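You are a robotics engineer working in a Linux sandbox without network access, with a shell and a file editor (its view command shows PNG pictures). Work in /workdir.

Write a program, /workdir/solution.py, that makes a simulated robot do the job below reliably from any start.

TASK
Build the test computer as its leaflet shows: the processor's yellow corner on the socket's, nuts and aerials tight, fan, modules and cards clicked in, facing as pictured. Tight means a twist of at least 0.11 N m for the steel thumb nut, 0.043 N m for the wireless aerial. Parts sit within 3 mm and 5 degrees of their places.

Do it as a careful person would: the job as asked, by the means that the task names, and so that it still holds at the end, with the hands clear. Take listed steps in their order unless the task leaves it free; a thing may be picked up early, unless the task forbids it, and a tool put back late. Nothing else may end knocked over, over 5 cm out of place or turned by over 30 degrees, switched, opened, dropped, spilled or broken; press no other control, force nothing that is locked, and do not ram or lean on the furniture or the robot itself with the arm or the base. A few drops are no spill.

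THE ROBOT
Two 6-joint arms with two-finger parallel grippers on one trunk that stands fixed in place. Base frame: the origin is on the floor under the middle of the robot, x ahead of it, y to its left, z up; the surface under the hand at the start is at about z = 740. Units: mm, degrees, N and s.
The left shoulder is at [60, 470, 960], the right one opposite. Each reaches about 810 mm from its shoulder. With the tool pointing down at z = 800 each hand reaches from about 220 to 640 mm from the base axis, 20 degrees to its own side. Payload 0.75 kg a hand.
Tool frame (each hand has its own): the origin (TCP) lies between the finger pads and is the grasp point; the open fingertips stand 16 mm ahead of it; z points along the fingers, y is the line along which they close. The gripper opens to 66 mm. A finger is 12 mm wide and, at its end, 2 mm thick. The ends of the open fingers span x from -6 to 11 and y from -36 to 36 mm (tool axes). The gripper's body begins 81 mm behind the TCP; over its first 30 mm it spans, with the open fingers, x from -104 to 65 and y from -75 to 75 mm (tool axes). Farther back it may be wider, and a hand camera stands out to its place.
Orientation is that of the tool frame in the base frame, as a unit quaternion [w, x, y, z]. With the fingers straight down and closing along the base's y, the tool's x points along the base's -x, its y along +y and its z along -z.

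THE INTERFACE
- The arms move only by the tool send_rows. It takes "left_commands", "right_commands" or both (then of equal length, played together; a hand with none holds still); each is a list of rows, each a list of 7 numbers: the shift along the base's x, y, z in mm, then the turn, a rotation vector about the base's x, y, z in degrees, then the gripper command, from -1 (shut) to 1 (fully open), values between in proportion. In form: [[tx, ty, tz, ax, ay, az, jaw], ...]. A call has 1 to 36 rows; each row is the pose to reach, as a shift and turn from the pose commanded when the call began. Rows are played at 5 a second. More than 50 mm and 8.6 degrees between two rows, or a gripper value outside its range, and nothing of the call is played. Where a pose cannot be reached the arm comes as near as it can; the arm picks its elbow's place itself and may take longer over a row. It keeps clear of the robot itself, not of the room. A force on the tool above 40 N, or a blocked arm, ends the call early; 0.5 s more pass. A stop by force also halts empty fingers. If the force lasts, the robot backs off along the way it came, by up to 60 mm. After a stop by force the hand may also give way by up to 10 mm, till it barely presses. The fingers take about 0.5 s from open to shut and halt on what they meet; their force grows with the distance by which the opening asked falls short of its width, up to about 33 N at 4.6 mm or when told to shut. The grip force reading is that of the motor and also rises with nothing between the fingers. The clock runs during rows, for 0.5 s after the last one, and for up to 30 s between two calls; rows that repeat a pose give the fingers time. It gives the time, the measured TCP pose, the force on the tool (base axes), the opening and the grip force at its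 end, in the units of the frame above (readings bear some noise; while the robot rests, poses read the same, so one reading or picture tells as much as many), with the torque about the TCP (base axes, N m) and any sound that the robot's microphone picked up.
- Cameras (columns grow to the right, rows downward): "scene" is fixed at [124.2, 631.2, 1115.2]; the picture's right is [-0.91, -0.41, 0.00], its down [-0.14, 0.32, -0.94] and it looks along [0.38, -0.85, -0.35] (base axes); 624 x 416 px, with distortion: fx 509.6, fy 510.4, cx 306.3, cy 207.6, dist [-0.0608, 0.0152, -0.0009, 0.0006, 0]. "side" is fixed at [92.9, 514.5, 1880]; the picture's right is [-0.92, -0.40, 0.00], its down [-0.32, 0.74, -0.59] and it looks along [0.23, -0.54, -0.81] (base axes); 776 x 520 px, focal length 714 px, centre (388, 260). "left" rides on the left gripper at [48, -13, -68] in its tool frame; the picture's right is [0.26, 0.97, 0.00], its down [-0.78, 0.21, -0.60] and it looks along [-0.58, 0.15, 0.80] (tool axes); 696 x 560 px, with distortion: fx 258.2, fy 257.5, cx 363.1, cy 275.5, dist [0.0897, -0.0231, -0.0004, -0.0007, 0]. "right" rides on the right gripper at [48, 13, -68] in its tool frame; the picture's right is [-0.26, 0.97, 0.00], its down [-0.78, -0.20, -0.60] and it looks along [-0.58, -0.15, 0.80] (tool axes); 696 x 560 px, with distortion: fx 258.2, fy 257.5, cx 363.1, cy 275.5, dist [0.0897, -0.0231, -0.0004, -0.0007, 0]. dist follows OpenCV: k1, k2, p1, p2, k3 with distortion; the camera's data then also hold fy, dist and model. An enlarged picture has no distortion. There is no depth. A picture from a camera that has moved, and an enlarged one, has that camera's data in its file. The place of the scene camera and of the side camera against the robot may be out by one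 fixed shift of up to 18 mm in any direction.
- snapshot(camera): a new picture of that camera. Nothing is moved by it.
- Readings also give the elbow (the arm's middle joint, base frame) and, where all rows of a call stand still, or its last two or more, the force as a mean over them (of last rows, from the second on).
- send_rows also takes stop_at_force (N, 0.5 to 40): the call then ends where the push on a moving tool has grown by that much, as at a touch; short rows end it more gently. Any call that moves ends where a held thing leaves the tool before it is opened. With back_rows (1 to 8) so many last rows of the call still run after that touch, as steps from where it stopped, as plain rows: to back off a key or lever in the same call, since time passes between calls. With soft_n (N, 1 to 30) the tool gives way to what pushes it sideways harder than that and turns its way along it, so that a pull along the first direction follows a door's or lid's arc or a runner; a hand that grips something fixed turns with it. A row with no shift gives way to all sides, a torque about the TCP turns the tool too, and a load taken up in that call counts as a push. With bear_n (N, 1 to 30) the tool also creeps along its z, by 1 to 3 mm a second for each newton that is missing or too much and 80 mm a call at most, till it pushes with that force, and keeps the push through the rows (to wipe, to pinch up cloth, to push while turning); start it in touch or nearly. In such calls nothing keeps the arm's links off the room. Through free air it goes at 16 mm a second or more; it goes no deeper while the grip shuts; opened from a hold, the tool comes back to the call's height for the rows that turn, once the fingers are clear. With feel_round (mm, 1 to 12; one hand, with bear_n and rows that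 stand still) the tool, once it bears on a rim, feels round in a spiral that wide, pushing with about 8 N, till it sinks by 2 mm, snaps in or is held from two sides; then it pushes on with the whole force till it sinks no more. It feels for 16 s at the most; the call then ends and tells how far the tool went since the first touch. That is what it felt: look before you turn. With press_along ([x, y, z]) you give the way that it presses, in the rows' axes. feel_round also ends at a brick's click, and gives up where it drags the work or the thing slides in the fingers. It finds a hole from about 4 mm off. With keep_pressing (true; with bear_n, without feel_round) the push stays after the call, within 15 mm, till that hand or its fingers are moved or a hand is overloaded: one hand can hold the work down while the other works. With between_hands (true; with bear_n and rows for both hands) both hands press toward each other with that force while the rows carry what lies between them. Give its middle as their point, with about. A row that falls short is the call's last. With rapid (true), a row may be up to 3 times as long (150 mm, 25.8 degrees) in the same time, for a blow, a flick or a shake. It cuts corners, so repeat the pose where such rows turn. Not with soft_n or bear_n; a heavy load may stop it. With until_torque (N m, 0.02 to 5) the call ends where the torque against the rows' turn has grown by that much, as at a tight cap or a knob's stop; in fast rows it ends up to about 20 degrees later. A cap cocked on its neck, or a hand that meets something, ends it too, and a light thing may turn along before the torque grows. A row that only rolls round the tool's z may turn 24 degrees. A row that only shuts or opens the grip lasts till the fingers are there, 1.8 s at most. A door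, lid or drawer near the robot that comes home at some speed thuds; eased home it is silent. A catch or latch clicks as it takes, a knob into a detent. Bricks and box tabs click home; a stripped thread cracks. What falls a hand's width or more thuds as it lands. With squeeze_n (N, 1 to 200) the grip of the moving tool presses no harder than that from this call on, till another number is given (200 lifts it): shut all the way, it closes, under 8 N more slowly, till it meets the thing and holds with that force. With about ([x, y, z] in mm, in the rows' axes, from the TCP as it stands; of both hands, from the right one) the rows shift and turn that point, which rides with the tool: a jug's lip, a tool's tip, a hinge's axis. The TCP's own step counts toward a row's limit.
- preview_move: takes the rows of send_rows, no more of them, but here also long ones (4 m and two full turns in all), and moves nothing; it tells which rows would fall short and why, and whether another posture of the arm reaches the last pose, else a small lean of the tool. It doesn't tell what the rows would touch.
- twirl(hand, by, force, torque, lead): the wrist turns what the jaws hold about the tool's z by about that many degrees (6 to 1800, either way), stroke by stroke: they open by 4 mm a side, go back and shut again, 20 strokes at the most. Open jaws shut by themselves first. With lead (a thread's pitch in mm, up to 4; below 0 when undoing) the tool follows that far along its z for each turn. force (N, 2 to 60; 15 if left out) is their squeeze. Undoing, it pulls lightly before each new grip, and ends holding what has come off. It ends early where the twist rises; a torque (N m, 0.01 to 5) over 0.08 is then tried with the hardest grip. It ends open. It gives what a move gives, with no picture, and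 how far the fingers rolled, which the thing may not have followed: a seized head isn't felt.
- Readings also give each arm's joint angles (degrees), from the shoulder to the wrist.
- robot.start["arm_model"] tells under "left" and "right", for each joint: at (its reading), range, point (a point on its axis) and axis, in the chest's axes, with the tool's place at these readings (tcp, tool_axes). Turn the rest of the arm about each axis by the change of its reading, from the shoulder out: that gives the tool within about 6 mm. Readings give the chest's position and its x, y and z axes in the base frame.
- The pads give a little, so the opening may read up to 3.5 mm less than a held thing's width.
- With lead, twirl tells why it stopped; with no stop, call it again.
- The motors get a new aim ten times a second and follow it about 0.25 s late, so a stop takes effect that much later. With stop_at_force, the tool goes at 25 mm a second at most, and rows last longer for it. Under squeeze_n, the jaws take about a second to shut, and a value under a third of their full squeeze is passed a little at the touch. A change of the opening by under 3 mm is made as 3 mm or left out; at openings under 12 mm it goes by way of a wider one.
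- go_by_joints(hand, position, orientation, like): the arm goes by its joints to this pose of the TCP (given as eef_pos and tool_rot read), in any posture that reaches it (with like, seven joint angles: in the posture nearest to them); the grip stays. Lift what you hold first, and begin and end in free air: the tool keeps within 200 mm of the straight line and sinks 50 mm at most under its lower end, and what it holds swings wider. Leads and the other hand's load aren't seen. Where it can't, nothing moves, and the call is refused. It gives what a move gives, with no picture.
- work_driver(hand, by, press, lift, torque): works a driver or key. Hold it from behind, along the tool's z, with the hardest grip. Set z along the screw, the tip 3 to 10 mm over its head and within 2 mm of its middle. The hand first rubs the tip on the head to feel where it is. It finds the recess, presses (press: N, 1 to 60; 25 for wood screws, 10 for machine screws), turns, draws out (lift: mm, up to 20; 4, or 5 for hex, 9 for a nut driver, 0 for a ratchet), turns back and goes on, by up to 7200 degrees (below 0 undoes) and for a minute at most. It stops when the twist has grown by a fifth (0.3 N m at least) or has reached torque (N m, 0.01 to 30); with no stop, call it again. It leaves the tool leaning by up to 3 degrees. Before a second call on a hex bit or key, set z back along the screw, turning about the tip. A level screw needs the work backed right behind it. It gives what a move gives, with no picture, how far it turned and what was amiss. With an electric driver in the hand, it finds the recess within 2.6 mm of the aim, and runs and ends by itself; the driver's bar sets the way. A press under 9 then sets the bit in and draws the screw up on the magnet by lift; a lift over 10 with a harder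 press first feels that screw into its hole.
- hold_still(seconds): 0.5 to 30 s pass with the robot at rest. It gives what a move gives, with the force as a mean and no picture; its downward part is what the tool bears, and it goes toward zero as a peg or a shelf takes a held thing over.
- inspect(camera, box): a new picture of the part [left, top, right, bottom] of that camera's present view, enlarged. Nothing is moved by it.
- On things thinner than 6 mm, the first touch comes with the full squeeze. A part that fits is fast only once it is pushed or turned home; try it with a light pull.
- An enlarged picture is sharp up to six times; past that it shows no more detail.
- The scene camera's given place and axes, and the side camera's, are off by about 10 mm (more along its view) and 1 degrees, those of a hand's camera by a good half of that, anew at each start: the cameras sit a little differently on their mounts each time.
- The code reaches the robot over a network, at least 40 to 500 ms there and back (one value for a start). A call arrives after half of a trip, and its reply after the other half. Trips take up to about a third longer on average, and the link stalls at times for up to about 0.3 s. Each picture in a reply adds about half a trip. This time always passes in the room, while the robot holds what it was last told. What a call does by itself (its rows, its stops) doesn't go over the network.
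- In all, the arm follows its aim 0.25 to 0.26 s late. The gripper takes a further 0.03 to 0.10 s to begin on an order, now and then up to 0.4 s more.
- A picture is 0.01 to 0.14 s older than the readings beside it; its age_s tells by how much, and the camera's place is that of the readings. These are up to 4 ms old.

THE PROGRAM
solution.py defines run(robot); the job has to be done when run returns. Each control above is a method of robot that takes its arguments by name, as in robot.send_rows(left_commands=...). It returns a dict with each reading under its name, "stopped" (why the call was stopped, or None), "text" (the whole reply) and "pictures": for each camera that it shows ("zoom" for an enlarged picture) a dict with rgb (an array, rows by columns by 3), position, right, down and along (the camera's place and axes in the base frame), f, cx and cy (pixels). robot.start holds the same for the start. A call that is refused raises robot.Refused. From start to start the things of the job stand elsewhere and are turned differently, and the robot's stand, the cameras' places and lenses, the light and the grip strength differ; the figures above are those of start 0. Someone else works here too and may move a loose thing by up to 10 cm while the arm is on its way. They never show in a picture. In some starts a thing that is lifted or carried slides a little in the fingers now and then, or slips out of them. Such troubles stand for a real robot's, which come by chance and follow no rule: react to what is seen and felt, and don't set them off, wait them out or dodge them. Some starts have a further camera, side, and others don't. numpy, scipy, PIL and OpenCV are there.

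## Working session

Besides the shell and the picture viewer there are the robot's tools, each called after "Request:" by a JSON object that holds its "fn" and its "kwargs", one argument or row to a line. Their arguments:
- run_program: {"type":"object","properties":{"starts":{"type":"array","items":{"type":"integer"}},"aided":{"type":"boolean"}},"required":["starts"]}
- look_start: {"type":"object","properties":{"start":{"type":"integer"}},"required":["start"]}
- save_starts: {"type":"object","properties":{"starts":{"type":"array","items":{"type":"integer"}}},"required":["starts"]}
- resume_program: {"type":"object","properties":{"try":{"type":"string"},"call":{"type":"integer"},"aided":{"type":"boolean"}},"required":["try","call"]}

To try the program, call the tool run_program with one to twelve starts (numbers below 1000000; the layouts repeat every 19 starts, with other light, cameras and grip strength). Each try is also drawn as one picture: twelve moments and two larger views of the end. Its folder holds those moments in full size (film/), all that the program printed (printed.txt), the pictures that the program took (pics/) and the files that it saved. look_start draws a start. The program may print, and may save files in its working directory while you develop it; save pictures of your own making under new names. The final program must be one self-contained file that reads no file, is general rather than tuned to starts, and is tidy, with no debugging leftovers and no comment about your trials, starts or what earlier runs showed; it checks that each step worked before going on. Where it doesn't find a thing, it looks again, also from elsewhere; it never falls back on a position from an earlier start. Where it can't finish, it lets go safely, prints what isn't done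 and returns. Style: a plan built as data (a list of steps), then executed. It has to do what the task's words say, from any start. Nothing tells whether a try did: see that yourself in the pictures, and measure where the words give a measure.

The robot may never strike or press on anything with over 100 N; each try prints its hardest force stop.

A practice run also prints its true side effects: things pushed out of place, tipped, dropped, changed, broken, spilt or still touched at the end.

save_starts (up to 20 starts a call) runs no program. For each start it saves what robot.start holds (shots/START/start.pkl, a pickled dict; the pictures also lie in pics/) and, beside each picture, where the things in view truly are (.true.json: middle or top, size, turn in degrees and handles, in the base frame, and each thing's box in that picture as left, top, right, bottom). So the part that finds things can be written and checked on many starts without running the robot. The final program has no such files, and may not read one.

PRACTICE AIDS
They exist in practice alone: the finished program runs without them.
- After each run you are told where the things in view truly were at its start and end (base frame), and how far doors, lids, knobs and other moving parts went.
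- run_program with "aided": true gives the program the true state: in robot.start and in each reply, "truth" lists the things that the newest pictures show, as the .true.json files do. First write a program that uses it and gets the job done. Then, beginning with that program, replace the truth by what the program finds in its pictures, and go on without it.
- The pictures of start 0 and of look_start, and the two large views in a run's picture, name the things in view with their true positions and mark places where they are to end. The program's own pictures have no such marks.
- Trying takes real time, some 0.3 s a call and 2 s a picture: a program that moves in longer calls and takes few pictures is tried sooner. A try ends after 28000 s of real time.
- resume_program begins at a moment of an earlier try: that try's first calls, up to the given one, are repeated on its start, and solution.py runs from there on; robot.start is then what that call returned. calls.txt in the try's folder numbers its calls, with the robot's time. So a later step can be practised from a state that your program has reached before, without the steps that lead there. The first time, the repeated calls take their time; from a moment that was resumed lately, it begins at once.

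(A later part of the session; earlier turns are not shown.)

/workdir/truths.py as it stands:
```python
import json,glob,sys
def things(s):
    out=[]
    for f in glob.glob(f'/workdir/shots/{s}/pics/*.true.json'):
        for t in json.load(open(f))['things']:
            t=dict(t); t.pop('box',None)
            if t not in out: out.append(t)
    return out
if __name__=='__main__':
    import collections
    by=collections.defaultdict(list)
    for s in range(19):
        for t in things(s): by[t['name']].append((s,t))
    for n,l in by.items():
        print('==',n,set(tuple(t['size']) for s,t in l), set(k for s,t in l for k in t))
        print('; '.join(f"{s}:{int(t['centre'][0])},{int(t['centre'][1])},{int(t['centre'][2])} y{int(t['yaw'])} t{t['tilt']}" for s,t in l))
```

```bash
cd /workdir; cat src/k_cell.py src/j_arm.py
```

```text
from j_arm import *


# ---------------------------------------------------------------- moving among the things

class Setback(Exception):
    """A step did not go as planned; the message says how."""


class Stopped(Setback):
    """The robot has ended a move early."""


class NoWay(Setback):
    """An arm cannot get to a pose through free air."""


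class NoRoom(Setback):
    """No hand can get at a part."""


class Thing:
    """Something on the table, with its pose where that is known."""

    def __init__(self, name, shape, frame=None, kind=None, veil=0.0, fitted=False):
        self.name, self.shape, self.frame, self.kind, self.veil = name, shape, frame, kind, veil
        self.holder, self.fitted = None, fitted     # a thing that is fitted moves with the mainboard

    @property
    def middle(self):
        return carry(self.frame, self.shape.middle)


def ball_gap(balls, others):
    """The least distance from each set of balls to some other balls."""
    flat = balls.reshape(-1, 4)
    gaps = [(cdist(flat[first:first + 8000, :3], others[:, :3]) - others[:, 3]).min(1) for first in range(0, len(flat), 8000)]
    return (np.concatenate(gaps).reshape(balls.shape[:-1]) - balls[..., 3]).min(-1)


class Cell:
    """The robot and what it knows of the table."""

    def __init__(self, robot):
        self.robot = robot
        self.arms = [Arm(side, robot.start) for side in ("left", "right")]
        self.things, self.grips, self.heard = [], {}, ""
        for arm in self.arms:
            self.anchor(arm)

    def other(self, arm):
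        return self.arms[1 - self.arms.index(arm)]

    def call(self, control, **arguments):
        try:
            reply = getattr(self.robot, control)(**arguments)
        except self.robot.Refused as refusal:
            raise Setback(f"the robot has refused: {refusal}") from refusal
        for arm in self.arms:
            arm.note(reply)
            if arm.held and arm.held.holder is arm:
                arm.held.frame = arm.tool @ arm.in_hand
        self.heard += reply["text"]
        return reply

    def anchor(self, arm):
        """Commands the pose that holds an arm where it stands, as all later rows count from the commanded pose."""
        arm.start_afresh()
        x, y, z, w = Rotation.from_matrix(arm.command[:3, :3]).as_quat()
        with contextlib.suppress(Setback):
            self.call("go_by_joints", hand=arm.side, position=arm.command[:3, 3].tolist(), orientation=[w, x, y, z],
                      like=np.insert(arm.read, 2, 0).tolist())

    def room(self, balls, skip=()):
        """How far each ball is from the table and from the things that lie on it, up to 30 mm."""
        flat = balls.reshape(-1, 4)
        room = np.minimum(flat[:, 2] - flat[:, 3], 30)
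        for thing in self.things:
            if thing.frame is None or thing in skip or any(arm.held is thing for arm in self.arms):
                continue
            shape = thing.shape
            top = carry(thing.frame, shape.corners)[:, 2].max()
            near = np.nonzero(flat[:, 2] - flat[:, 3] - top < room)[0]
            local = carry(inverse(thing.frame), flat[near, :3])
            close = norm(local - np.clip(local, shape.low, shape.high), axis=1) - flat[near, 3] < room[near]
            near, local = near[close], local[close]
            for part in range(0, len(near), 8000):
                some = near[part:part + 8000]
                room[some] = np.minimum(room[some], depth_in(shape.solids, local[part:part + 8000]).min(1) - flat[some, 3])
        return room.reshape(balls.shape[:-1])

    def load_balls(self, arm, gap=None):
        """Balls that fill a gripper and what it holds, in its tool frame."""
        balls = hand_balls(arm.sign, arm.gap if gap is None else gap)
        return np.vstack([balls, carry_balls(arm.in_hand, arm.held.shape.balls)]) if arm.held else balls

    def arm_balls(self, arm, with_load=True):
        balls = self.load_balls(arm) if with_load else hand_balls(arm.sign, arm.gap)
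        return np.vstack([carry_balls(arm.tool, balls), arm.link_balls(arm.read)])

    def send(self, arm, reads, gaps=None, loads=None, relax=False, **options):
        """Plays joint readings to be reached, one a row, with the jaws' openings and the joint torques to push with.

        With relax, the command ends in the middle of the joints' friction, where they do not creep.
        """
        poses = []
        for index, read in enumerate(reads):
            arm.lean = np.clip(arm.lean + (read - arm.aim) / 0.08, -1, 1)
            arm.trim = arm.trim * np.exp(-np.abs(read - arm.aim).max() / 25)
            arm.aim = read
            aim = read + arm.lag(read, arm.lean) + arm.trim + (0 if loads is None else loads[index] / STIFFNESS)
            poses.append(chain(arm.sign, aim)[0])
        if relax:
            arm.lean = arm.lean * 0.0
            poses.append(chain(arm.sign, arm.aim + arm.lag(arm.aim, arm.lean) + arm.trim)[0])
        gaps = [arm.jaw] * len(poses) if gaps is None else gaps
        rows, last = [], arm.command
        for frame, gap in zip(poses, gaps):
            distance, angle = apart(last, frame)
            rows += [(step, gap) for step in between(last, frame, int(max(distance / 48, angle / 8.3)) + 1)]
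            last = frame
        while rows:
            count = next((index for index, (frame, _) in enumerate(rows[:36]) if apart(arm.command, frame)[1] > 160), 36)
            batch, rows = rows[:count], rows[count:]
            commands = [[*offset(arm.command, frame), float(np.clip(gap / 33 - 1, -1, 1))] for frame, gap in batch]
            reply = self.call("send_rows", **{arm.side + "_commands": commands}, **options)
            arm.command, arm.jaw = batch[-1]
            if reply["stopped"]:
                self.anchor(arm)
                raise Stopped(f"the {arm.side} arm was {reply['stopped']}")
        return reply

    def line(self, arm, frame, pace=12, **options):
        """Moves the tool straight to a pose, by so many millimetres a row."""
        start = arm.tool_at(arm.aim)
        distance, angle = apart(start, frame)
        reads = [arm.read_for(step) for step in between(start, frame, int(max(distance, 4 * angle) / pace) + 1)]
        if not np.isfinite(reads).all():
            raise Setback(f"the {arm.side} arm does not reach")
        return self.send(arm, reads + reads[-1:] * 2, **options)

    def trim(self, arm, share=0.6):
        """Corrects the commands to come by a share of how far the tool now is from its aim."""
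        change = share * arm.correction(offset(arm.tool, arm.tool_at(arm.aim)))
        arm.lean = np.where(np.abs(change) > 0.15, np.sign(change), arm.lean)
        arm.trim = np.clip(arm.trim + change, -1.5, 1.5)

    def close_in(self, arm, frame, direction, stops=(9, 4), relax=False):
        """Comes to a pose along a direction, stopping short of it to make up for the arm's sag and friction."""
        direction = np.asarray(direction)
        if (frame[:3, 3] - arm.tool[:3, 3]) @ direction < stops[0] + 3:
            self.line(arm, shifted(frame, -(stops[0] + 6) * direction), 7)
        for short in stops:
            self.line(arm, shifted(frame, -short * direction), 7)
            self.trim(arm)
        return self.line(arm, frame, 5, relax=relax)

    def land(self, arm, frame, direction, stops, points, tolerance):
        """Closes in on a pose till some points of the tool miss their places by little, sideways and along the way.

        Gives whether they came near; if not, something is in the way.
        """
        blocked = 0
        for attempt in range(5):
            self.close_in(arm, frame, direction, stops if attempt == 0 else stops[-2:], relax=True)
            miss = carry(arm.tool, points) - carry(frame, points)
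            along = miss @ direction
            miss = np.array([norm(miss - np.outer(along, direction), axis=1).max(), abs(along.mean())])
            blocked += miss.max() > 3
            if (miss < np.multiply(tolerance, 1 + 0.25 * attempt)).all() or blocked > 1:
                break
        return miss.max() < 3

    def way_is_free(self, arm, start, end, meeting):
        """Whether a way that is straight in the joints leaves room; less will do near its ends."""
        count = int(np.abs((end - start) * [1, 1, 0.8, 0.4, 0.4, 0.3]).max() / 1.5) + 2
        reads = np.linspace(start, end, count)
        base, bend = arm.base, arm.bend((start + end) / 2)
        balls = carry_balls(np.array([base @ chain(arm.sign, read + bend)[0] for read in reads]), self.load_balls(arm))
        gone, left = (norm(balls[..., :3] - balls[index, :, :3], axis=-1) for index in (0, -1))
        room = self.room(balls)
        if (room < np.minimum(np.minimum(room[0] + 0.25 * gone, np.maximum(room[-1], 0) + 0.25 * left) - 1.5, 16)).any():
            return False
        others = self.arm_balls(self.other(arm))
        others = others[others[:, 3] > 4]
        if ball_gap(np.array([arm.link_balls(read) for read in reads[::3]]), others).min() < 12:
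            return False
        large = balls[0, :, 3] > 4
        room = ball_gap(balls[:, large, None], others)
        near_end = np.maximum(room[-1], 3) + 0.3 * left[:, large] if meeting else np.inf
        return (room > np.minimum(np.minimum(room[0] + 0.3 * gone[:, large], near_end) - 1.5, 24)).all()

    def raised(self, arm, read, height):
        """The posture that lifts the tool by a height, drawn toward the shoulder as far as its reach needs."""
        tool = arm.tool_at(read)
        inward = unit((arm.shoulder - tool[:3, 3]) * [1, 1, 0])
        for draw in (0, 20, 50, 100):
            frame = shifted(tool, draw * inward + [0, 0, height])
            if arm.margin(frame) > -4:
                return arm.read_for(frame)
        return read - np.array([0, 0.12, 0, 0, 0, 0]) * height

    def route(self, arm, goal, meeting=False):
        """Postures by which an arm gets to a posture without touching anything, or None."""
        known = {}

        def free(start, end):
            key = start.tobytes() + end.tobytes()
            if key not in known:
                known[key] = self.way_is_free(arm, start, end, meeting and end is goal)
            return known[key]
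        heights = sorted(itertools.product((0, 40, 90, 160), repeat=2), key=sum)
        for by_way_of in ([], [arm.rest]) if np.isfinite(goal).all() else ():
            for up, down in heights:
                way = ([arm.aim] + [self.raised(arm, arm.aim, up)] * (up > 0) + by_way_of
                       + [self.raised(arm, goal, down)] * (down > 0) + [goal])
                if all(free(start, end) for start, end in zip(way, way[1:])):
                    return way
        return None

    def go(self, arm, goal):
        """Takes an arm to a posture through free air, moving the other arm aside if need be."""
        other = self.other(arm)
        way = self.route(arm, goal, other.held is not None)
        if way is None and not other.held and np.abs(other.read - other.rest).max() > 5:
            self.follow(other, self.route(other, other.rest))
            way = self.route(arm, goal)
        self.follow(arm, way)

    def follow(self, arm, way):
        if way is None:
            raise NoWay(f"no free way for the {arm.side} arm")
        reads, arm.local = [], np.eye(4)
        for start, end in zip(way, way[1:]):
            sweep = np.abs((end - start) * [10, 10, 8, 5, 5, 4.5]).max()
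            count = int(sweep / (26 if arm.held else 36)) + 2
            share = np.arange(1, count + 1) / count
            reads += list(start + np.outer(share - 0.09 * np.sin(2 * np.pi * share), end - start))
        self.send(arm, reads + reads[-1:] * 2, relax=True)

    def travel(self, arm, frame):
        self.go(arm, arm.read_for(frame))

    def press(self, arm, frames, point, forces):
        """Goes through some poses while it pushes down, at a point of the world, with a force for each."""
        reads = [arm.read_for(frame) for frame in frames]
        if not np.isfinite(reads).all():
            raise Setback(f"the {arm.side} arm does not reach")
        _, points, axes = chain(arm.sign, reads[-1])
        load = torques(points, axes, carry(inverse(arm.base), point), -arm.base[2, :3])
        return self.send(arm, reads, loads=np.outer(np.broadcast_to(forces, len(reads)), load))

    def jaws(self, arm, gap, **options):
        """Opens or shuts a gripper where it stands."""
        commands = [[0.0] * 6 + [float(np.clip(gap / 33 - 1, -1, 1))]] * 2
        arm.jaw = gap
        return self.call("send_rows", **{arm.side + "_commands": commands}, **options)

    # ------------------------------------------------------------ looking

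    def view_of(self, arm, picture):
        """A hand camera's picture, placed in the world, and the joint readings that it was taken at."""
        camera = pose(picture["position"], square(np.stack([picture[axis] for axis in ("right", "down", "along")], 1)))
        read = unchain(arm.sign, camera @ inverse(arm.mount))
        view = View(picture, arm.tool_at(read) @ arm.eye)
        view.arm, view.read, view.picture, view.mat = arm, read, picture, arm.mat
        mask_fingers(view, arm.tool_at(read), arm.gap)
        other = self.other(arm)
        balls = np.vstack([carry_balls(other.tool, BODY_BALLS), other.link_balls(other.read)])
        for *middle, radius in carry_balls(inverse(view.camera), balls):
            if middle[2] > 0.5 * norm(middle):
                cv2.circle(view.free, view.pixels(np.array(middle)).astype(int).tolist(),
                           int(view.focal[0] * radius / middle[2]), 0, -1)
        mask_fingers(view, other.tool, other.gap, 1.5)
        return view

    def look(self, arm, doubt=(2, 0.3)):
        """Takes a picture; where the mainboard shows in it, the arm's errors are learnt from that."""
        arm.local = np.eye(4)
        view = self.view_of(arm, self.robot.snapshot(camera=arm.side)["pictures"][arm.side])
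        found = board_by_specks(view, *doubt, tries=int(20 + 60 * doubt[1]))
        if (found is None or found[1] < 14) and specks_in_sight(view.camera) > 40:
            found = board_by_specks(view, doubt[0] + 6, doubt[1] + 0.7, tries=80)
        view.anchored = found is not None and found[1] >= 14
        view.doubt = 0.15 if view.anchored else 0.7
        if view.anchored:
            view.camera = inverse(found[0]) @ view.camera
            arm.learn(view.read, self.follow_board(found[0]) @ found[0], found[2])
            arm.local = view.camera @ inverse(arm.tool_at(view.read) @ arm.eye)
        return view

    def follow_board(self, apparent):
        """Where the mainboard has slid, moves the world's frame with it; gives that change of frame."""
        slide = offset(np.eye(4), apparent) * [1, 1, 0, 0, 0, 1]
        if norm(slide * [1, 1, 0, 0, 0, 2]) < 2 or not any(thing.fitted for thing in self.things):
            return np.eye(4)
        change = inverse(nudged(np.eye(4), slide))
        for thing in self.things:
            if thing.frame is not None and not thing.fitted:
                thing.frame = change @ thing.frame
        for arm in self.arms:
            arm.rebase(change)
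        return change

    def zoom(self, view, points, margin=8):
        """Adds to a view that was just taken an enlarged picture of some points, where that shows more."""
        pixels = view.project(points)
        low, high = np.maximum(pixels.min(0) - margin, 0), np.minimum(pixels.max(0) + margin, view.size - 1)
        share = max(((high - low) / view.size).max(), 1 / 6)
        if (high <= low).any() or share > 0.6:
            return view
        half = share * (view.size - 1) / 2
        middle = np.clip((low + high) / 2, half, view.size - 1 - half)
        corners = np.r_[middle - half, middle + half].round().astype(int).tolist()
        picture = self.robot.inspect(camera=view.arm.side, box=corners)["pictures"]["zoom"]
        scale = 0.5 if share < 0.3 else 0.75
        view.close = self.view_of(view.arm, dict(
            picture, rgb=cv2.resize(picture["rgb"], None, fx=scale, fy=scale, interpolation=cv2.INTER_AREA),
            f=picture["f"] * scale, fy=picture.get("fy", picture["f"]) * scale,
            cx=(picture["cx"] + 0.5) * scale - 0.5, cy=(picture["cy"] + 0.5) * scale - 0.5))
        view.close.doubt = view.doubt
        return view
from i_search import *


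# ---------------------------------------------------------------- the arms

OFFSET, HAND = 59.55, 199.74
LIMITS = np.array([(-120, 120), (-70, 68.5), (23, 158), (-165, 165), (14, 121), (-165, 165)], float)
STIFFNESS = np.radians([60, 290, 220, 10, 37, 10])     # N m per degree
CALIBRATION_SPREAD = np.r_[[60] * 3, 1, 1, 20, [2] * 6, [0.2] * 3, [0.7] * 3, [0.15] * 3]


def chain(sign, joints):
    """The tool's pose in the robot's base frame, with a point on each joint's axis and those axes."""
    rotation, place = np.eye(3), np.array([60, -470 * sign, 960.0])
    points, axes = [], []
    for index, link in enumerate(((0, 0, 0), (OFFSET, 0, 300), (0, 0, 300), (0, 0, 0), (0, 0, 0), (0, 0, HAND))):
        axis = np.array((0, 1.0, 0) if index in (1, 2, 4) else (0, 0, sign))
        points.append(place)
        axes.append(rotation @ axis)
        rotation = rotation @ turn(axis * joints[index])
        place = place + rotation @ link
    return pose(place, rotation), np.array(points), np.array(axes)


def unchain(sign, frames):
    """Joint angles for one or many tool poses in the robot's base frame; not a number where out of reach."""
    wrist = frames[..., :3, 3] - HAND * frames[..., :3, 2] - [60, -470 * sign, 960]
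    upper, span = np.hypot(OFFSET, 300), norm(wrist, axis=-1)
    span = np.where((span < upper + 300) & (span > 10), span, np.nan)
    swing, bend = np.arctan2(wrist[..., 1], wrist[..., 0]), np.arctan2(OFFSET, 300)
    shoulder = np.arccos(wrist[..., 2] / span) - np.arccos((upper ** 2 + span ** 2 - 9e4) / (2 * upper * span)) - bend
    elbow = np.pi - np.arccos((upper ** 2 + 9e4 - span ** 2) / (600 * upper)) + bend
    cos, sin, pitch = np.cos(swing)[..., None], np.sin(swing)[..., None], (shoulder + elbow)[..., None]
    ahead, y = cos * frames[..., 0, :3] + sin * frames[..., 1, :3], cos * frames[..., 1, :3] - sin * frames[..., 0, :3]
    x = np.cos(pitch) * ahead - np.sin(pitch) * frames[..., 2, :3]
    z = np.sin(pitch) * ahead + np.cos(pitch) * frames[..., 2, :3]
    return np.degrees(np.stack([sign * swing, shoulder, elbow, sign * np.arctan2(y[..., 2], x[..., 2]),
                                np.arccos(np.clip(z[..., 2], -1, 1)), sign * np.arctan2(z[..., 1], -z[..., 0])], -1))


def torques(points, axes, place, force):
    """The joint torques (N m) that a force at a place makes."""
    return (np.cross(place - points, force) * axes).sum(1) / 1000


def weight_torques(sign, joints):
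    """The torques that the arm's own weight makes."""
    tool, points, axes = chain(sign, joints)
    links = ((7.85, (points[1] + points[2]) / 2, 2), (8.83, (points[2] + points[3]) / 2, 3),
             (8.83, points[3] + 100 * tool[:3, 2], 6))
    return sum(torques(points, axes, place, (0, 0, -weight)) * (np.arange(6) < count) for weight, place, count in links)


class Arm:
    """One arm: what it reads, what it was told, and how its readings relate to the world."""

    def __init__(self, side, reply):
        self.side, self.sign = side, 1 if side == "right" else -1
        s = self.sign
        self.mount = pose((48, 13 * s, -68), square(np.array(
            [(-0.2578 * s, 0.9662, 0), (-0.7749, -0.2066 * s, -0.5974), (-0.5772, -0.1542 * s, 0.8019)]).T))
        self.mount = nudged(self.mount, np.array([-0.4, -0.42 * s, 0.15, -0.01 * s, 0.045, -0.1 * s]))
        self.eye, self.mat = self.mount, None
        self.rough_base, self.errors, self.sightings = pose((0, 0, -TABLE)), np.zeros(21), []
        self.local = np.eye(4)      # what the last picture showed to be amiss just here
        self.held, self.in_hand, self.grip, self.width, self.jaw = None, None, None, 0.0, OPEN
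        self.hold_failed = False
        self.rest = np.array([5, -32, 118, 0, 85, 5.0])
        self.note(reply)
        self.start_afresh()

    def start_afresh(self):
        """Takes the pose that is read for the one that was asked."""
        self.aim, self.lean, self.trim = self.read, np.zeros(6), np.zeros(6)
        self.command = chain(self.sign, self.read + self.lag(self.read, self.lean))[0]

    def note(self, reply):
        w, x, y, z = reply[self.side + "_tool_rot"]
        frame = pose(reply[self.side + "_eef_pos"], Rotation.from_quat([x, y, z, w]).as_matrix())
        self.read = unchain(self.sign, frame)
        self.gap = reply[self.side + "_finger_gap"]

    @property
    def base(self):
        return self.local @ nudged(self.rough_base, self.errors[:6])

    @property
    def shoulder(self):
        return carry(self.base, [60, -470 * self.sign, 960])

    def bend(self, read):
        """By how much the joints truly differ from their readings."""
        load = weight_torques(self.sign, read)
        return self.errors[6:12] + np.insert(self.errors[12:15], [0, 2, 3], 0) * load

    def tool_at(self, read):
        return self.base @ chain(self.sign, read + self.bend(read))[0] @ nudged(np.eye(4), self.errors[15:])

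    @property
    def tool(self):
        return self.tool_at(self.read)

    def true_joints(self, frames):
        return unchain(self.sign, inverse(self.base) @ frames @ inverse(nudged(np.eye(4), self.errors[15:])))

    def margin(self, frames):
        """How many degrees the joints stay within their limits at one or many poses."""
        joints, errors = self.true_joints(frames), self.errors[6:12]
        low, high = LIMITS[:, 0] + np.maximum(errors, 0), LIMITS[:, 1] + np.minimum(errors, 0)
        return np.nan_to_num(np.minimum(joints - low, high - joints).min(-1), nan=-99)

    def read_for(self, frame):
        joints = self.true_joints(frame)
        return joints - self.bend(joints - self.errors[6:12]) if np.isfinite(joints).all() else joints

    def lag(self, read, lean):
        """How far the command has to lead each joint, against its sag and its friction on the side it leans to."""
        load = weight_torques(self.sign, read)
        friction = np.array([0.13, 0.1 * abs(load[1]), 0.3, 0.04, 0.08, 0.04])
        return load * [0, -0.142, -0.105, -0.5, -0.37, 0] + lean * friction

    def correction(self, miss):
        """The change of the joints that makes up for a small miss, sparing those that have much friction."""
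        tool, points, axes = chain(self.sign, self.read)
        slopes = np.c_[np.radians(np.cross(axes, tool[:3, 3] - points)), axes].T
        back = self.base[:3, :3].T
        weight = slopes.T @ trust(0.2, 0.4)
        return np.linalg.solve(weight @ slopes + np.diag(np.array([0.2, 0.4, 0.2, 1, 1, 1]) ** -2.0),
                               weight @ np.r_[back @ miss[:3], back @ miss[3:]])

    def learn(self, read, apparent, information):
        """Fits the arm's errors to all sightings of the mainboard, given where it has just seemed to lie."""
        tool = inverse(apparent) @ self.tool_at(read)
        about_tool = np.eye(6)
        about_tool[:3, 3:] = np.radians(np.cross(tool[:3, 3], np.eye(3))).T
        scatter = np.linalg.inv(information) + about_tool @ np.linalg.inv(trust(0.35, 0.06)) @ about_tool.T
        self.sightings.append((read, tool, np.linalg.inv(scatter)))
        for _ in range(3 if len(self.sightings) < 4 else 1):
            belief = np.diag(CALIBRATION_SPREAD ** -2.0)
            pull = -belief @ self.errors
            for joints, seen, weight in self.sightings[:12] + self.sightings[12:][-30:]:
                slopes, miss = self._slopes(joints), offset(np.eye(4), self.tool_at(joints) @ inverse(seen))
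                weight = weight / (1 + (len(self.sightings) > 3) * miss @ weight @ miss / 60)
                belief += slopes.T @ weight @ slopes
                pull -= slopes.T @ weight @ miss
            self.errors = self.errors + np.linalg.solve(belief, pull)

    def rebase(self, change):
        """Carries what is known of the arm over into a new frame of the world."""
        self.rough_base = nudged(change @ nudged(self.rough_base, self.errors[:6]), -self.errors[:6])
        self.sightings = [(read, change @ tool, weight) for read, tool, weight in self.sightings]

    def _slopes(self, read):
        """How the tool moves, as a shift and turn about the world's origin, with each of the errors."""
        base, load = self.base, weight_torques(self.sign, read)
        tool, points, axes = chain(self.sign, read + self.bend(read))
        tool, axes = base @ tool, axes @ base[:3, :3].T

        def turning(places, about):
            return np.c_[np.radians(np.cross(places, about)), about]
        joints = turning(carry(base, points), axes)
        return np.vstack([np.eye(3, 6), turning(base[:3, 3], np.eye(3)), joints, (joints * load[:, None])[[1, 2, 4]],
                          np.c_[tool[:3, :3].T, np.zeros((3, 3))], turning(tool[:3, 3], tool[:3, :3].T)]).T

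    def link_balls(self, read):
        """Balls along the upper arm and the forearm."""
        points = carry(self.base, chain(self.sign, read + self.errors[6:12])[1])
        return np.c_[np.vstack([np.linspace(points[1], points[2], 6), np.linspace(points[2], points[3], 7)[1:]]),
                     np.full(12, 45)]
```

```bash
cd /workdir; ls runs | tail -8; ls runs/036*/ runs/033_start0 | head -60; cat exp.py; cat explib.py; cat hooks.py; cat build.py
```

```text
030_start9
031_start9
032_start9
033_start0
033_start9
034_start0
035_start0
036_start0
runs/033_start0:
calls.txt
ck_0078_stock.pkl
ck_0101_held_processor.pkl
ck_0126_done0.pkl
ck_0144_held_heat_sink.pkl
ck_0171_done1.pkl
ck_0318_held_thumb_nut.pkl
ck_0341_loose_thumb_nut.pkl
ck_0450_done2.pkl
ck_0498_held_thumb_nut.pkl
ck_0525_loose_thumb_nut.pkl
ck_0749_done3.pkl
ck_0769_held_fan.pkl
ck_0796_done4.pkl
ck_0813_held_memory_stick.pkl
ck_0836_done5.pkl
ck_0854_held_memory_stick.pkl
ck_0880_done6.pkl
ck_0899_held_orange_module.pkl
dbg
film
film.png
log.txt
moves.txt
pics
printed.txt
solution.py

runs/036_start0/:
calls.txt
film
film.png
pics
printed.txt
solution.py
def run(robot):
    import json
    for c in ('scene','side','left','right'):
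        r=robot.snapshot(camera=c)
        print(c,[{k:v for k,v in t.items() if k!='box'} for t in r['truth'] if 'memory' in t['name']])
def slot(k): x,y,a,b=SLOTS[k];return pose((x,y,SLOT_TOP-TAB),rz(0 if a>b else -90))
def hover(cell,part,goal,entry):
    arm=part.holder;place,gap=carry_over(cell,part,goal,(entry+12,entry+18,entry+8))
    low=part.shape.points[part.shape.points[:,2]<8];pts=carry(part.frame,low[pick_some(8,len(low))])
    obs=vantage(cell,[cell.other(arm)],part,pts,[(arm.tool@arm.eye)[:3,3]],-0.5)
    v=close_view(cell,arm,around(part));measure(cell,part,[v]);own=part.frame
    if obs: measure(cell,part,[v,close_view(cell,obs,around(part))]);say('  own vs both',offset(own,part.frame))
    return place,gap,obs
def peek(cell,obs,part,X,label,doubt=(1,2)):
    v=close_view(cell,obs,around(part,X));Y,s=fit(part.shape,X,[v.close or v],(3,2,1.5,1,.5,.3),(X,trust(*doubt)),hiders(cell,part));shot(label,[v.close or v],[(part.shape,Y)]);say('  peek',label,f'{s:.2f}',offset(X,Y));return Y
def truth(cell,arm,name):
    r=cell.robot.snapshot(camera=arm.side);return [(t['centre'],t['yaw'],t.get('tilt')) for t in r.get('truth',[]) if name in t['name'] or 'mainboard' in t['name']]
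def arc(arm,place,grip,angles): return [arm.read_for(place@pose(rotation=rz(a))@grip) for a in angles]
import pickle,time,os,io,traceback,glob
from PIL import Image
np.set_printoptions(precision=2,suppress=True,linewidth=200)
G=globals()
class Rec:
    def __init__(s,robot,n=0): s.r=robot;s.n=n;s.start=robot.start;s.Refused=robot.Refused;s.last=None;s.log=open('log.txt','a');s.t=0
    def __getattr__(s,name):
        def f(**k):
            s.n+=1;r=getattr(s.r,name)(**k)
            if 'left_eef_pos' in r: s.last=r;s.t=r.get('time_s',0)
            extra=[l for l in r['text'].split('\n') if not l.startswith(('left_','right_','time_s','chest')) and 'joints allow' not in l and name not in('snapshot','inspect')]
            if extra: say('   >>',name,' / '.join(extra)[:300])
            return r
        return f
REC=[None];ECHO=[False];import sys
def say(*a):
    t=f'[{REC[0].n}] '+' '.join(str(x) for x in a);ECHO[0] and sys.stdout.write(t+'\n');REC[0].log.write(t+'\n');REC[0].log.flush()
NAMED={k:v for k,v in G.items() if isinstance(v,(Kind,Shape,Thing))}
NAMED.update({k+'.shape':v.shape for k,v in list(NAMED.items()) if isinstance(v,Kind)})
IDS={id(v):k for k,v in NAMED.items()}
class Pk(pickle.Pickler):
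    def persistent_id(s,o):
        if id(o) in IDS: return IDS[id(o)]
        if isinstance(o,Rec): return '@robot'
        if isinstance(o,type) and G.get(o.__name__) is o and o.__module__==Cell.__module__: return '#'+o.__name__
class Un(pickle.Unpickler):
    def persistent_load(s,k): return REC[0] if k=='@robot' else G[k[1:]] if k[0]=='#' else NAMED[k]
def checkpoint(cell,label):
    g=cell.__dict__.pop('grips',None)
    with open(f'ck_{REC[0].n:04d}_{label.replace(" ","_")}.pkl','wb') as f: Pk(f).dump((REC[0].n,cell))
    cell.grips=g
def begin(robot):
    REC[0]=Rec(robot)
    if RESUME:
        n,cell=Un(open(glob.glob('/workdir/runs/'+RESUME+'*')[0],'rb')).load();REC[0].n=n
        say('resumed; joint mismatch',[np.abs(a.read-Arm(a.side,robot.start).read).max().round(2) for a in cell.arms])
    else:
        cell=Cell(REC[0]);cell.grips=all_grips();take_stock(cell);checkpoint(cell,'stock')
    for a in cell.arms: a.__dict__.setdefault('hold_failed',False)
    cell.things[0].fitted=True
    cell.grips=all_grips();return cell
def overlay(v,items,size=(330,264)):
    k=2;im=np.ascontiguousarray(cv2.resize((255*(v.rgb/255.)**(1/1.3)).astype(np.uint8),None,fx=k,fy=k,interpolation=cv2.INTER_CUBIC));U=[]
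    for sh,X in items:
        u=(v.project(carry(X,sh.outline(carry(inverse(X),v.camera[:3,3]))[0]))+.5)*k-.5;U.append(u)
    u=np.clip(U[0],0,im.shape[1::-1]) if len(U[0]) else np.array([[0,0],im.shape[1::-1]]);c=(u.min(0)+u.max(0))/2;h=float(np.clip(max((u.max(0)-u.min(0))*[.5,.625])*1.35,60,im.shape[1]/2))
    im=cv2.resize(cv2.getRectSubPix(im,(int(2*h),int(1.6*h)),(float(c[0]),float(c[1]))),size,interpolation=cv2.INTER_AREA)
    for j,u in enumerate(U):
        for p in (u-c)*size[0]/int(2*h)+np.array(size)/2-.5:
            if np.abs(p).max()<2000: cv2.circle(im,(int(p[0]*16),int(p[1]*16)),12,((255,0,255),(0,255,0))[j>0],-1,cv2.LINE_AA,4)
    return im
def shot(label,views,items):
    os.makedirs('dbg',exist_ok=True);im=np.hstack([overlay(v,items) for v in views]);cv2.putText(im,f'{REC[0].n} {label}',(3,14),0,.45,(255,255,0),1)
    Image.fromarray(im).save(f'dbg/{REC[0].n:04d}_{label.replace(" ","_")}.jpg',quality=88)
def pack(v): return None if v is None else dict(picture=v.picture,camera=v.camera,free=np.packbits(v.free>.5),doubt=v.doubt,mat=v.mat,close=pack(v.close),side=v.arm.side)
def keep(label,views,**k):
    if KEEP[0]: os.makedirs('dbg',exist_ok=True);pickle.dump(dict(views=[pack(v) for v in views],**k),open(f'dbg/{REC[0].n:04d}_{label.replace(" ","_")}.pkl','wb'))
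KEEP=[True]
def wrap(name,owner=None):
    def deco(h):
        f=getattr(owner,name) if owner else G[name]
        def g(*a,**k): return h(f,*a,**k)
        setattr(owner,name,g) if owner else G.__setitem__(name,g)
    return deco
def tilt(X): return round(float(np.degrees(np.arccos(np.clip(X[2,2],-1,1)))),1)
@wrap('measure')
def _(f,cell,part,views,*a,**k):
    arm=part.holder;before=arm.in_hand;keep('hand',views,kind=part.name,tool=arm.tool,in_hand=before,grip=arm.grip,others=hiders(cell,part));r=f(cell,part,views,*a,**k)
    say('  measure',part.name,f'sup {r:.2f} gap {arm.gap:.1f}','change',offset(np.eye(4),inverse(PINCH)@arm.in_hand@inverse(before)@PINCH),'doubt',[v.doubt for v in views])
    shot('hand',[v.close or v for v in views],[(part.shape,part.frame)]);return r
@wrap('find',Search)
def _(f,s,kind,*a,**k):
    q,X=f(s,kind,*a,**k)
    if X is not None and a:
        c=carry(X,kind.shape.middle);say('  find',kind.name,f'{q:.2f}',c,'tilt',tilt(X),'moved %.1f %.0f'%apart(X@pose(kind.shape.middle),a[0][0]@pose(kind.shape.middle)),'twins',np.array(s.weighed[-len(kind.twins):]))
        shot('find',[v.sharpest(c) for v in s.views],[(kind.shape,X)]);keep('find',s.views,kind=kind.name,hint=a[0][0],found=X,known=[(IDS.get(id(a)),b) for a,b in s.known])
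    elif q<.33: say('  coarse',kind.name,f'{q:.2f}')
    return q,X
@wrap('solve',Transfer)
def _(f,T):
    T.links=None;t0=time.process_time();r=f(T);a,g,act,tg=r
    say('  plan',T.part.name,a.side,act,f'{time.process_time()-t0:.1f}s',f'{(T.start+T.end).min():.1f}' if not T.links else f'{T.links[0]:.1f} '+' '.join('LR'[l[0]]+':'+l[2] for l in T.links[1]));return r
FITS=[None]
@wrap('fit')
def _(f,*a,**k):
    r=f(*a,**k);FITS[0]=(a,r);return r
@wrap('take')
def _(f,cell,arm,part,grip,width,gap):
    X=part.frame;FITS[0]=None
    try: return f(cell,arm,part,grip,width,gap)
    finally:
        if FITS[0]:
            a,(Y,sup)=FITS[0];say('  take',part.name,arm.side,f'tilt {180-tilt(Y@grip):.0f} open {gap:.0f} sup {sup:.2f} refit',offset(X,Y),f'gap {arm.gap:.1f}/{width}','miss',offset(Y@grip,arm.tool));shot('take',a[2],[(part.shape,Y)])
def part_of(cell,kind): return [t for t in cell.things if t.kind is kind and not t.fitted][0]
def state(cell,arm): 
    r=REC[0].last;return f"F {np.array(r.get(arm.side+'_mean force',r[arm.side+'_force']))} T {np.array(r[arm.side+'_torque'])}"
@wrap('jaws',Cell)
def _(f,cell,arm,gap,**k):
    r=f(cell,arm,gap,**k)
    if gap==0: say('  shut',arm.side,f'gap {arm.gap:.1f} force',r[arm.side+'_finger_force'])
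    return r
@wrap('send',Cell)
def _(f,cell,arm,reads,*a,**k):
    before=arm.read;r=f(cell,arm,reads,*a,**k);moved=next((q for q in reads[::-1] if np.abs(q-reads[-1]).max()>1e-6),before)
    with open('moves.txt','a') as o: o.write(' '.join(f'{v:.3f}' for v in np.r_[REC[0].n,arm.sign,bool(k.get('relax')),k.get('loads') is not None,cell.grips[arm.held.kind].weight if arm.held else 0,before,arm.aim,unchain(arm.sign,arm.command),arm.read,arm.lean,arm.trim,reads[-1]-moved])+'\n')
    return r
@wrap('land',Cell)
def _(f,cell,arm,frame,*a,**k):
    n=REC[0].n;r=f(cell,arm,frame,*a,**k);say('  land',REC[0].n-n,'calls',offset(frame,arm.tool));return r
@wrap('press',Cell)
def _(f,cell,arm,frames,point,forces):
    cell.n_heard=len(cell.heard);r=f(cell,arm,frames,point,forces)
    if VERBOSE[0]: say('    press',len(frames),f'{np.max(forces):.0f}N',(arm.held.frame[:3,3]-point).round(1))
    return r
VERBOSE=[True]
@wrap('seen_at')
def _(f,cell,part,place,*a):
    r=f(cell,part,place,*a);b,(Y,s)=FITS[0];say('  seat',part.name,f'{s:.2f}',offset(place,Y));shot('seat',b[2],[(part.shape,Y)]);return r
@wrap('follow_board',Cell)
def _(f,cell,A):
    r=f(cell,A)
    if r[0,3]: say('  board slid',offset(np.eye(4),A))
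    return r
@wrap('weigh',Search)
def _(f,s,kind,*a):
    r=f(s,kind,*a);s.weighed=getattr(s,'weighed',[])+[r[0]];return r
@wrap('best_stroke')
def _(f,cell,part,*a):
    t0=time.process_time();r=f(cell,part,*a);say('  stroke',r[0].side,'spare',r[2],'len',len(r[3])*STROKE_STEP,'tilt',180-tilt(r[3][0]),r[3][0][:3,3],f'{time.process_time()-t0:.1f}s');return r
@wrap('set_in')
def _(f,cell,part,step):
    checkpoint(cell,'held '+part.name);say('  set_in',part.holder.side,'tilt',180-tilt(step.place@inverse(part.holder.in_hand)));return f(cell,part,step)
@wrap('tighten')
def _(f,cell,part,step):
    checkpoint(cell,'loose '+part.name);return f(cell,part,step)
def dev_run(robot,steps=None):
    cell=begin(robot);G['print']=lambda *a: (REC[0].log.write('!! '+' '.join(map(str,a))+'\n'),REC[0].log.flush(),sys.stdout.write(f'!! [{REC[0].n}] '+' '.join(map(str,a))[:200]+'\n'))
    for i in steps or range(len(PLAN)):
        if i in cell.__dict__.setdefault('did',set()): continue
        t0=time.time();say('STEP',i,PLAN[i].title,f'sim {REC[0].t:.0f}s');carry_out(cell,PLAN[i]);cell.did.add(i);checkpoint(cell,f'done{i}');sys.stdout.write(f'[{REC[0].n}] done {i} {time.time()-t0:.0f}s; ')
    withdraw(cell)
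import glob,re,sys
out=[]
for f in sorted(glob.glob('/workdir/src/[a-z]_*.py')):
    s=re.sub(r'^from [a-z]_\w+ import \*\n+','',open(f).read(),flags=re.M);out.append(s.strip('\n'))
code='\n\n\n'.join(out)+'\n'
if len(sys.argv)>1:
    code+='\n\nimport sys;sys.path[:0]=["/workdir"]\nexec(compile(%r,"hooks","exec"))\n'%open('/workdir/hooks.py').read()
    if sys.argv[1]!='-': code+=open(sys.argv[1]).read()
    code+='\nRESUME=%r\n'%(sys.argv[2] if len(sys.argv)>2 else None)
open('/workdir/solution.py','w').write(code);compile(code,'solution.py','exec')
```

```bash
cd /workdir; cat src/f_parts.py src/e_board.py; grep -n "memory\|snap" runs/033_start0/log.txt | head -60
```

```text
from e_board import *


# ---------------------------------------------------------------- the parts
# A part's frame lies at the middle of its underside, with z up as it is built in and x along its length.

TAB = 6.0
UP, FLAT = [(0, 0, 1)], [(0, 1, 0), (0, -1, 0)]
FLIPS = [turn(axis) for axis in np.vstack([np.zeros(3), 180 * np.eye(3)])]
QUARTERS = [rz(angle) for angle in (0, 90, 180, 270)]


class Kind:
    """A kind of part: its shape and main colour, which axes may point up at rest, and the turns that look alike."""

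    def __init__(self, name, shape, colour, rests, twins, holders=()):
        self.name, self.shape, self.colour, self.rests = name, shape, colour, rests
        self.round = bool(shape.solids[0, 6])
        size = shape.high - shape.low
        self.stands = [up for up in rests if np.abs(up) @ size < 1.6 * size.min()][:2]
        middle = pose(shape.middle if self.round else shape.solids[0, :3])
        self.twins = [middle @ pose(rotation=twin) @ inverse(middle) for twin in twins]
        self.holders = [pose((x, y, 21 - TAB), rz(0 if length > width else -90)) for x, y, length, width in holders]


def card(length, thickness, height, tab, colour, marks=(), **options):
    solids = [box(0, 0, length, thickness, TAB, height, colour), box(0, 0, tab, 1.6, 0, TAB, "gold")]
    return Shape(solids, marks, **options)


CORNERS = np.array(list(itertools.product((-1, 1), repeat=2)))
PROCESSOR = Kind("processor", Shape(
    [box(0, 0, 36, 36, 2, 6, "white"), box(0, 0, 40, 40, 0, 2, "green")],
    [patch(2, 6, [(-17.3, 17.3), (-5.3, 17.3), (-17.3, 5.3)], "yellow")]), "white", UP, QUARTERS)
SINK = Kind("heat sink", Shape(
    [box(0, 0, 54, 54, 0, 23.2, "copper"), box(0, 0, 139.6, 17.2, 0.9, 3.2, "steel")]
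    + [rod(x, y, 3.8, 23.2, 29.6, "dark") for x, y in 20 * CORNERS],
    [patch(2, 3.2, ring(x, 0, 6.55)) for x in (-60, 60)], spacing=3), "copper", UP + FLAT, QUARTERS[:2])
NUT = Kind("thumb nut", Shape(
    [rod(0, 0, 15.5, 3.85, 23.7, "steel"), rod(0, 0, 10.7, 0, 3.85, "steel")],
    [patch(2, 23.7, ring(0, 0, 5.7), "dark"), patch(2, 0, ring(0, 0, 6.9), side=-1)], spacing=1.5), "steel", UP + FLAT, FLIPS[:2])
FAN = Kind("fan", Shape(
    [box(0, 0, 52, 52, 0, 15, "white")],
    [patch(2, 15, ring(0, 0, 46.8), "dark")] + [patch(2, 15, ring(x, y, 4.7)) for x, y in 20 * CORNERS]),
    "dark", UP, FLIPS[:1])
MEMORY = Kind("memory stick", card(
    133, 7, 36, 126, "red", [patch(1, 3.5 * side, [(-26.4, 35.4), (-18.5, 24), (18.5, 24), (26.4, 35.4)], side=side)
                             for side in (-1, 1)], spacing=3, rounding=0.6), "red", UP + FLAT, FLIPS[:2], HOLDERS[:2])
YELLOW = Kind("yellow module", card(54, 14, 40, 49.5, "yellow", spacing=2, rounding=1.2),
              "yellow", UP + FLAT, FLIPS[:2], HOLDERS[3:4])
ORANGE = Kind("orange module", card(28, 9, 46, 22.6, "orange", spacing=2, rounding=1.3),
              "orange", UP + FLAT, FLIPS[:2], HOLDERS[2:3])
GRAPHICS = Kind("graphics card", card(
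    150, 18, 64, 85, "dark", [patch(1, -9, ring(x, 35, 48.2), side=-1) for x in (-33, 33)]
    + [patch(2, 64, oblong(0, 0, 105, 6.4), "lime")], spacing=3.5, rounding=0.4), "dark", UP + FLAT, FLIPS, HOLDERS[4:5])
SOUND = Kind("sound card", card(
    70, 9, 50, 22.6, "blue", [patch(2, 50, ring(x, -1, 6.1), colour) for x, colour in ((-15, "lime"), (0, None), (15, "white"))],
    rounding=0.5), "blue", UP + FLAT, FLIPS, HOLDERS[5:])
AERIAL = Kind("aerial", Shape(
    [rod(0, 0, 9.4, 40, 98, "dark", 11.4), rod(0, 0, 14, 0, 24, "dark"), rod(0, 0, 14, 24, 27), rod(0, 0, 14, 27, 34.4, "dark"),
     rod(0, 0, 11.4, 34.4, 40, "dark", 14), rod(0, 0, 6, 98, 102, "dark", 9.4)], spacing=2.5), "dark", UP + FLAT, FLIPS[:2])
KINDS = [YELLOW, MEMORY, MEMORY, SOUND, SINK, ORANGE, GRAPHICS, FAN, PROCESSOR, AERIAL, AERIAL, NUT, NUT]
from d_fit import *


# ---------------------------------------------------------------- the bench
# The world's frame lies on the table under the middle of the mainboard; the ports are on its +y side.

TABLE, FRONT = 740.0, -206.0
MAT, PCB, SLOT_TOP = 12.0, 29.6, 37.6

# The small bright components on the circuit board, which serve as landmarks.
SPECKS = np.insert(np.reshape([
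    -101.64, 25.17, -98.48, 115.53, -94.19, -82.96, -91.88, -24.22, -87.18, 9.39, -91.22, 14.86, -86.90, 79.13,
    -83.72, 126.30, -73.98, -91.84, -75.67, -31.06, -68.14, -28.62, -71.37, 6.35, -68.37, 33.45, -80.78, 41.53,
    -75.36, 56.29, -73.65, 77.71, -68.08, 77.83, -80.99, 94.33, -76.67, 99.41, -73.62, 105.32, -74.21, 111.12,
    -52.72, -89.55, -52.69, -84.84, -59.97, -13.40, -64.58, 101.26, -67.14, 118.95, -55.72, 120.30, -65.06, 126.94,
    -41.39, -96.46, -42.30, -90.64, -46.25, -46.23, -42.89, -41.02, -37.49, -21.76, -37.83, -13.56, -38.76, -6.00,
    -38.76, 39.66, -38.81, 43.87, -42.68, 75.19, -43.61, 105.02, -23.75, -95.27, -35.98, -85.65, -24.43, -82.57,
    -23.86, -77.52, -34.50, -71.98, -36.36, -35.04, -25.76, -2.94, -33.58, 33.49, -30.61, 57.77, -27.40, 95.48,
    -32.61, 112.31, -33.44, 128.15, -11.45, -73.36, -11.95, -57.48, -21.97, -53.63, -8.65, -49.16, -16.44, -42.90,
    -14.93, -6.15, -9.01, -5.86, -9.09, 0.34, -12.91, 2.76, -13.00, 9.19, -7.87, 10.49, -9.07, 24.51, -20.83, 25.99,
    -8.55, 47.42, -15.66, 49.86, -11.71, 54.84, -10.93, 63.28, -20.42, 82.61, -6.53, -75.87, -0.39, -72.18,
    3.32, -16.20, -2.50, 37.51, 6.43, 63.70, -1.84, 93.08, -1.97, 119.81, 13.72, -92.16, 19.07, -90.73, 14.82, -66.61,
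    10.15, -61.85, 17.40, -47.86, 16.66, 2.22, 34.64, -93.51, 28.35, -93.02, 29.55, -88.26, 31.12, -78.98,
    35.33, -67.66, 28.57, -19.84, 35.05, 68.84, 42.20, -97.31, 38.46, -92.55, 40.55, -65.39, 46.65, -56.07,
    41.22, 70.74, 59.88, -55.89, 62.66, -41.38, 58.62, -20.40, 64.83, 68.81, 59.96, 73.15, 73.78, -64.73,
    76.36, -54.76, 77.90, -14.09, 79.98, -1.46, 71.40, 25.21, 73.42, 32.18, 81.12, 50.46, 69.18, 56.20, 76.87, 91.63,
    89.77, -64.56, 88.28, -57.92, 94.31, -50.74, 89.21, -42.54, 83.04, -8.17, 96.37, -7.26, 89.68, -2.78,
    94.39, 22.68, 86.50, 57.95, 96.59, 63.84, 99.88, -52.84, 104.42, -19.80, 97.47, 51.27, 105.30, 52.90,
    102.39, 83.23, 97.46, 88.19, 101.84, 92.72], (-1, 2)), 2, PCB, axis=1)

SLOTS = {"right memory": (36, -31, 132.8, 8.2), "left memory": (36, 104.95, 132.8, 8.2),
         "orange": (-4.1, -83.95, 28.7, 10.2), "yellow": (66.7, -83.95, 54.8, 10.2),
         "graphics": (-57.9, 49.2, 8.2, 92), "sound": (-98.9, 75, 10.2, 28.5)}
SOCKET = (36, 37)
STUDS = [(-24, 37), (96, 37)]
POSTS = [(-84.7, -127), (84.7, -127)]
STUD_TOP, POST_SEAT, POST_TOP = 55.4, 42.4, 50.2

MAINBOARD = Shape(
    [box(0, 0, 240, 290, MAT, 18), box(0, 15.2, 225.5, 244.2, PCB - 1.6, PCB), box(*SOCKET, 47.9, 47.9, PCB, 33.6),
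     box(-69.1, -53.3, 34, 35, PCB, 38.6), box(36, 79.7, 66, 5.5, PCB, 36.3), box(36, -6.2, 68, 7.8, PCB, 35.2)]
    + [box(*slot, PCB, SLOT_TOP) for slot in SLOTS.values()]
    + [box(x, 129.7, 16, 14, PCB, 43.3) for x in (-19.6, 14.3, 50.4, 85.3)]
    + [solid for stud in STUDS for solid in (rod(*stud, 8.9, PCB, 38.9), rod(*stud, 5, 38.9, STUD_TOP))]
    + [solid for post in POSTS for solid in (rod(*post, 12.5, 18, POST_SEAT), rod(*post, 5.9, POST_SEAT, POST_TOP))], spacing=5)

# The tray under the mainboard, with the holders for the cards and the processor's pedestal.
HOLDERS = [(55, -185, 137.5, 12), (55, -230, 137.5, 12), (10, -295, 34, 12), (85, -295, 59, 12), (-65, -252, 12, 97),
           (-125, -252, 12, 34)]
TRAY = Shape([box(-15, 0, 300, 690, -MAT, MAT), box(-120, 200, 28, 28, MAT, 22)]
             + [box(*holder, MAT, 21) for holder in HOLDERS], spacing=12)
DECK = Shape([box(-30, 0, 420, 1280, 770, 835)] + [rod(60, y, diameter, 835, top) for y in (-470, 470)
                                                   for diameter, top in ((210, 860), (140, 1000))], spacing=60)
FLOOR = Shape([box(FRONT - 200, 0, 400, 1600, -1, 0)], spacing=25)
178:[789]    >> send_rows heard: snap
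182:[796] STEP 5 left memory stick clicked in sim 1521s
183:[802]   find memory stick 0.52 [  54.32 -184.37   32.69] tilt 0.6 moved 1.5 180
184:[802]   plan memory stick right set in 0.0s 0.8
187:[811]   take memory stick right tilt 21 open 27 sup 0.63 refit [ 0.28 -0.38 -0.13 -0.54  0.11 -0.1 ] gap 5.8/7.0 miss [-0.03 -0.58  0.82  0.02 -0.07 -0.17]
188:[813]   measure memory stick sup 0.68 gap 5.8 change [ 0.19  0.23  0.47  0.91 -0.36  0.24] doubt [0.1]
189:[813]   plan memory stick right set in 0.0s 0.4
191:[820]   measure memory stick sup 0.61 gap 5.8 change [ 0.61 -0.62 -0.2  -0.77 -0.31  0.  ] doubt [0.1, 0.7]
199:[830]    >> send_rows heard: snap
202:[836]   seat memory stick 0.62 [-0.5  -1.09  0.01 -1.63 -0.06 -0.17]
203:[836] STEP 6 right memory stick clicked in sim 1593s
204:[842]   find memory stick 0.52 [  54.14 -229.73   32.65] tilt 0.3 moved 0.6 1
205:[842]   plan memory stick right set in 0.0s 0.1
208:[852]   take memory stick right tilt 1 open 27 sup 0.72 refit [ 0.74 -0.22 -0.15 -0.41  0.16  0.03] gap 5.8/7.0 miss [ 1.51 -0.09  0.27  0.08 -0.54 -0.35]
209:[854]   measure memory stick sup 0.43 gap 5.8 change [-0.36  0.02  1.64  2.8  -1.9  -0.95] doubt [0.1]
210:[854]   plan memory stick right set in 0.0s 0.0
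212:[859]   measure memory stick sup 0.66 gap 5.8 change [ 0.29  0.2   5.75 -2.55  1.38  1.09] doubt [0.1, 0.15]
219:[873]    >> send_rows heard: snap
222:[880]   seat memory stick 0.74 [-0.28 -0.83 -0.16 -1.23  0.    0.09]
```

```bash
cd /workdir; cat runs/036_start0/printed.txt | cut -c1-900; ls runs/036_start0/pics runs/036_start0/film; cat m4.py; ./py m4.py runs/033_start0/dbg/0836_seat.jpg runs/033_start0/dbg/0880_seat.jpg; ./py - <<'E'
from truths import *
for t in things(0):
    if 'memory' in t['name']: print(t)
E
```

```text
scene [{'name': 'red memory stick', 'centre': [476.0, -15.0, 792.0], 'size': [7.0, 133.0, 36.0], 'yaw': 90.0, 'tilt': 2, 'foot_top_z': [772.0, 812.0]}, {'name': 'red memory stick', 'centre': [476.0, -151.0, 794.0], 'size': [7.0, 133.0, 36.0], 'yaw': -90.0, 'tilt': 3, 'foot_top_z': [772.0, 815.0]}]
side [{'name': 'red memory stick', 'centre': [476.0, -15.0, 792.0], 'size': [7.0, 133.0, 36.0], 'yaw': 90.0, 'tilt': 2, 'foot_top_z': [772.0, 812.0]}, {'name': 'red memory stick', 'centre': [476.0, -151.0, 794.0], 'size': [7.0, 133.0, 36.0], 'yaw': -90.0, 'tilt': 3, 'foot_top_z': [772.0, 815.0]}]
left [{'name': 'red memory stick', 'centre': [476.0, -15.0, 792.0], 'size': [7.0, 133.0, 36.0], 'yaw': 90.0, 'tilt': 2, 'foot_top_z': [772.0, 812.0]}, {'name': 'red memory stick', 'centre': [476.0, -151.0, 794.0], 'size': [7.0, 133.0, 36.0], 'yaw': -90.0, 'tilt': 3, 'foot_top_z': [772.0, 815.0]}]
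right [{'name': 'red memory stick', 'centre': [476.0, -15.0, 792.0], 'size': [7.0, 133.0, 36.0], 'yaw': 90.0, 'tilt': 2, 'foot_top_z': [772.0, 812.0]}, {'name': 'red memory stick', 'centre': [476.0, -151.0, 794.0], 'size': [7.0, 133.0, 36.0], 'yaw': -90.0, 'tilt': 3, 'foot_top_z': [772.0, 815.0]}]
runs/036_start0/film:
00_1660s.png
01_1660s.png
02_1660s.png
03_1660s.png
04_1660s.png
05_1660s.png
06_1660s.png
07_1660s.png
08_1660s.png
09_1661s.png
10_1661s.png
11_1661s.png

runs/036_start0/pics:
941_zoom.json
941_zoom.png
942_scene.json
942_scene.png
943_side.json
943_side.png
944_left.json
944_left.png
945_right.json
945_right.png
"m4.py file... : 2-wide sheet -> /tmp/a.png"
import sys,cv2,numpy as np
ims=[cv2.resize(cv2.imread(f),(640,480),interpolation=cv2.INTER_AREA) for f in sys.argv[1:]]
ims+=[np.zeros_like(ims[0])]*(len(ims)%2)
cv2.imwrite('/tmp/a.png',np.vstack([np.hstack(ims[i:i+2]) for i in range(0,len(ims),2)]))
{'name': 'red memory stick', 'centre': [495.0, -305.0, 773.0], 'size': [7.0, 133.0, 36.0], 'yaw': -90.0, 'tilt': 0, 'foot_top_z': [755.0, 791.0]}
{'name': 'red memory stick', 'centre': [495.0, -350.0, 773.0], 'size': [7.0, 133.0, 36.0], 'yaw': -90.0, 'tilt': 0, 'foot_top_z': [755.0, 791.0]}
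```

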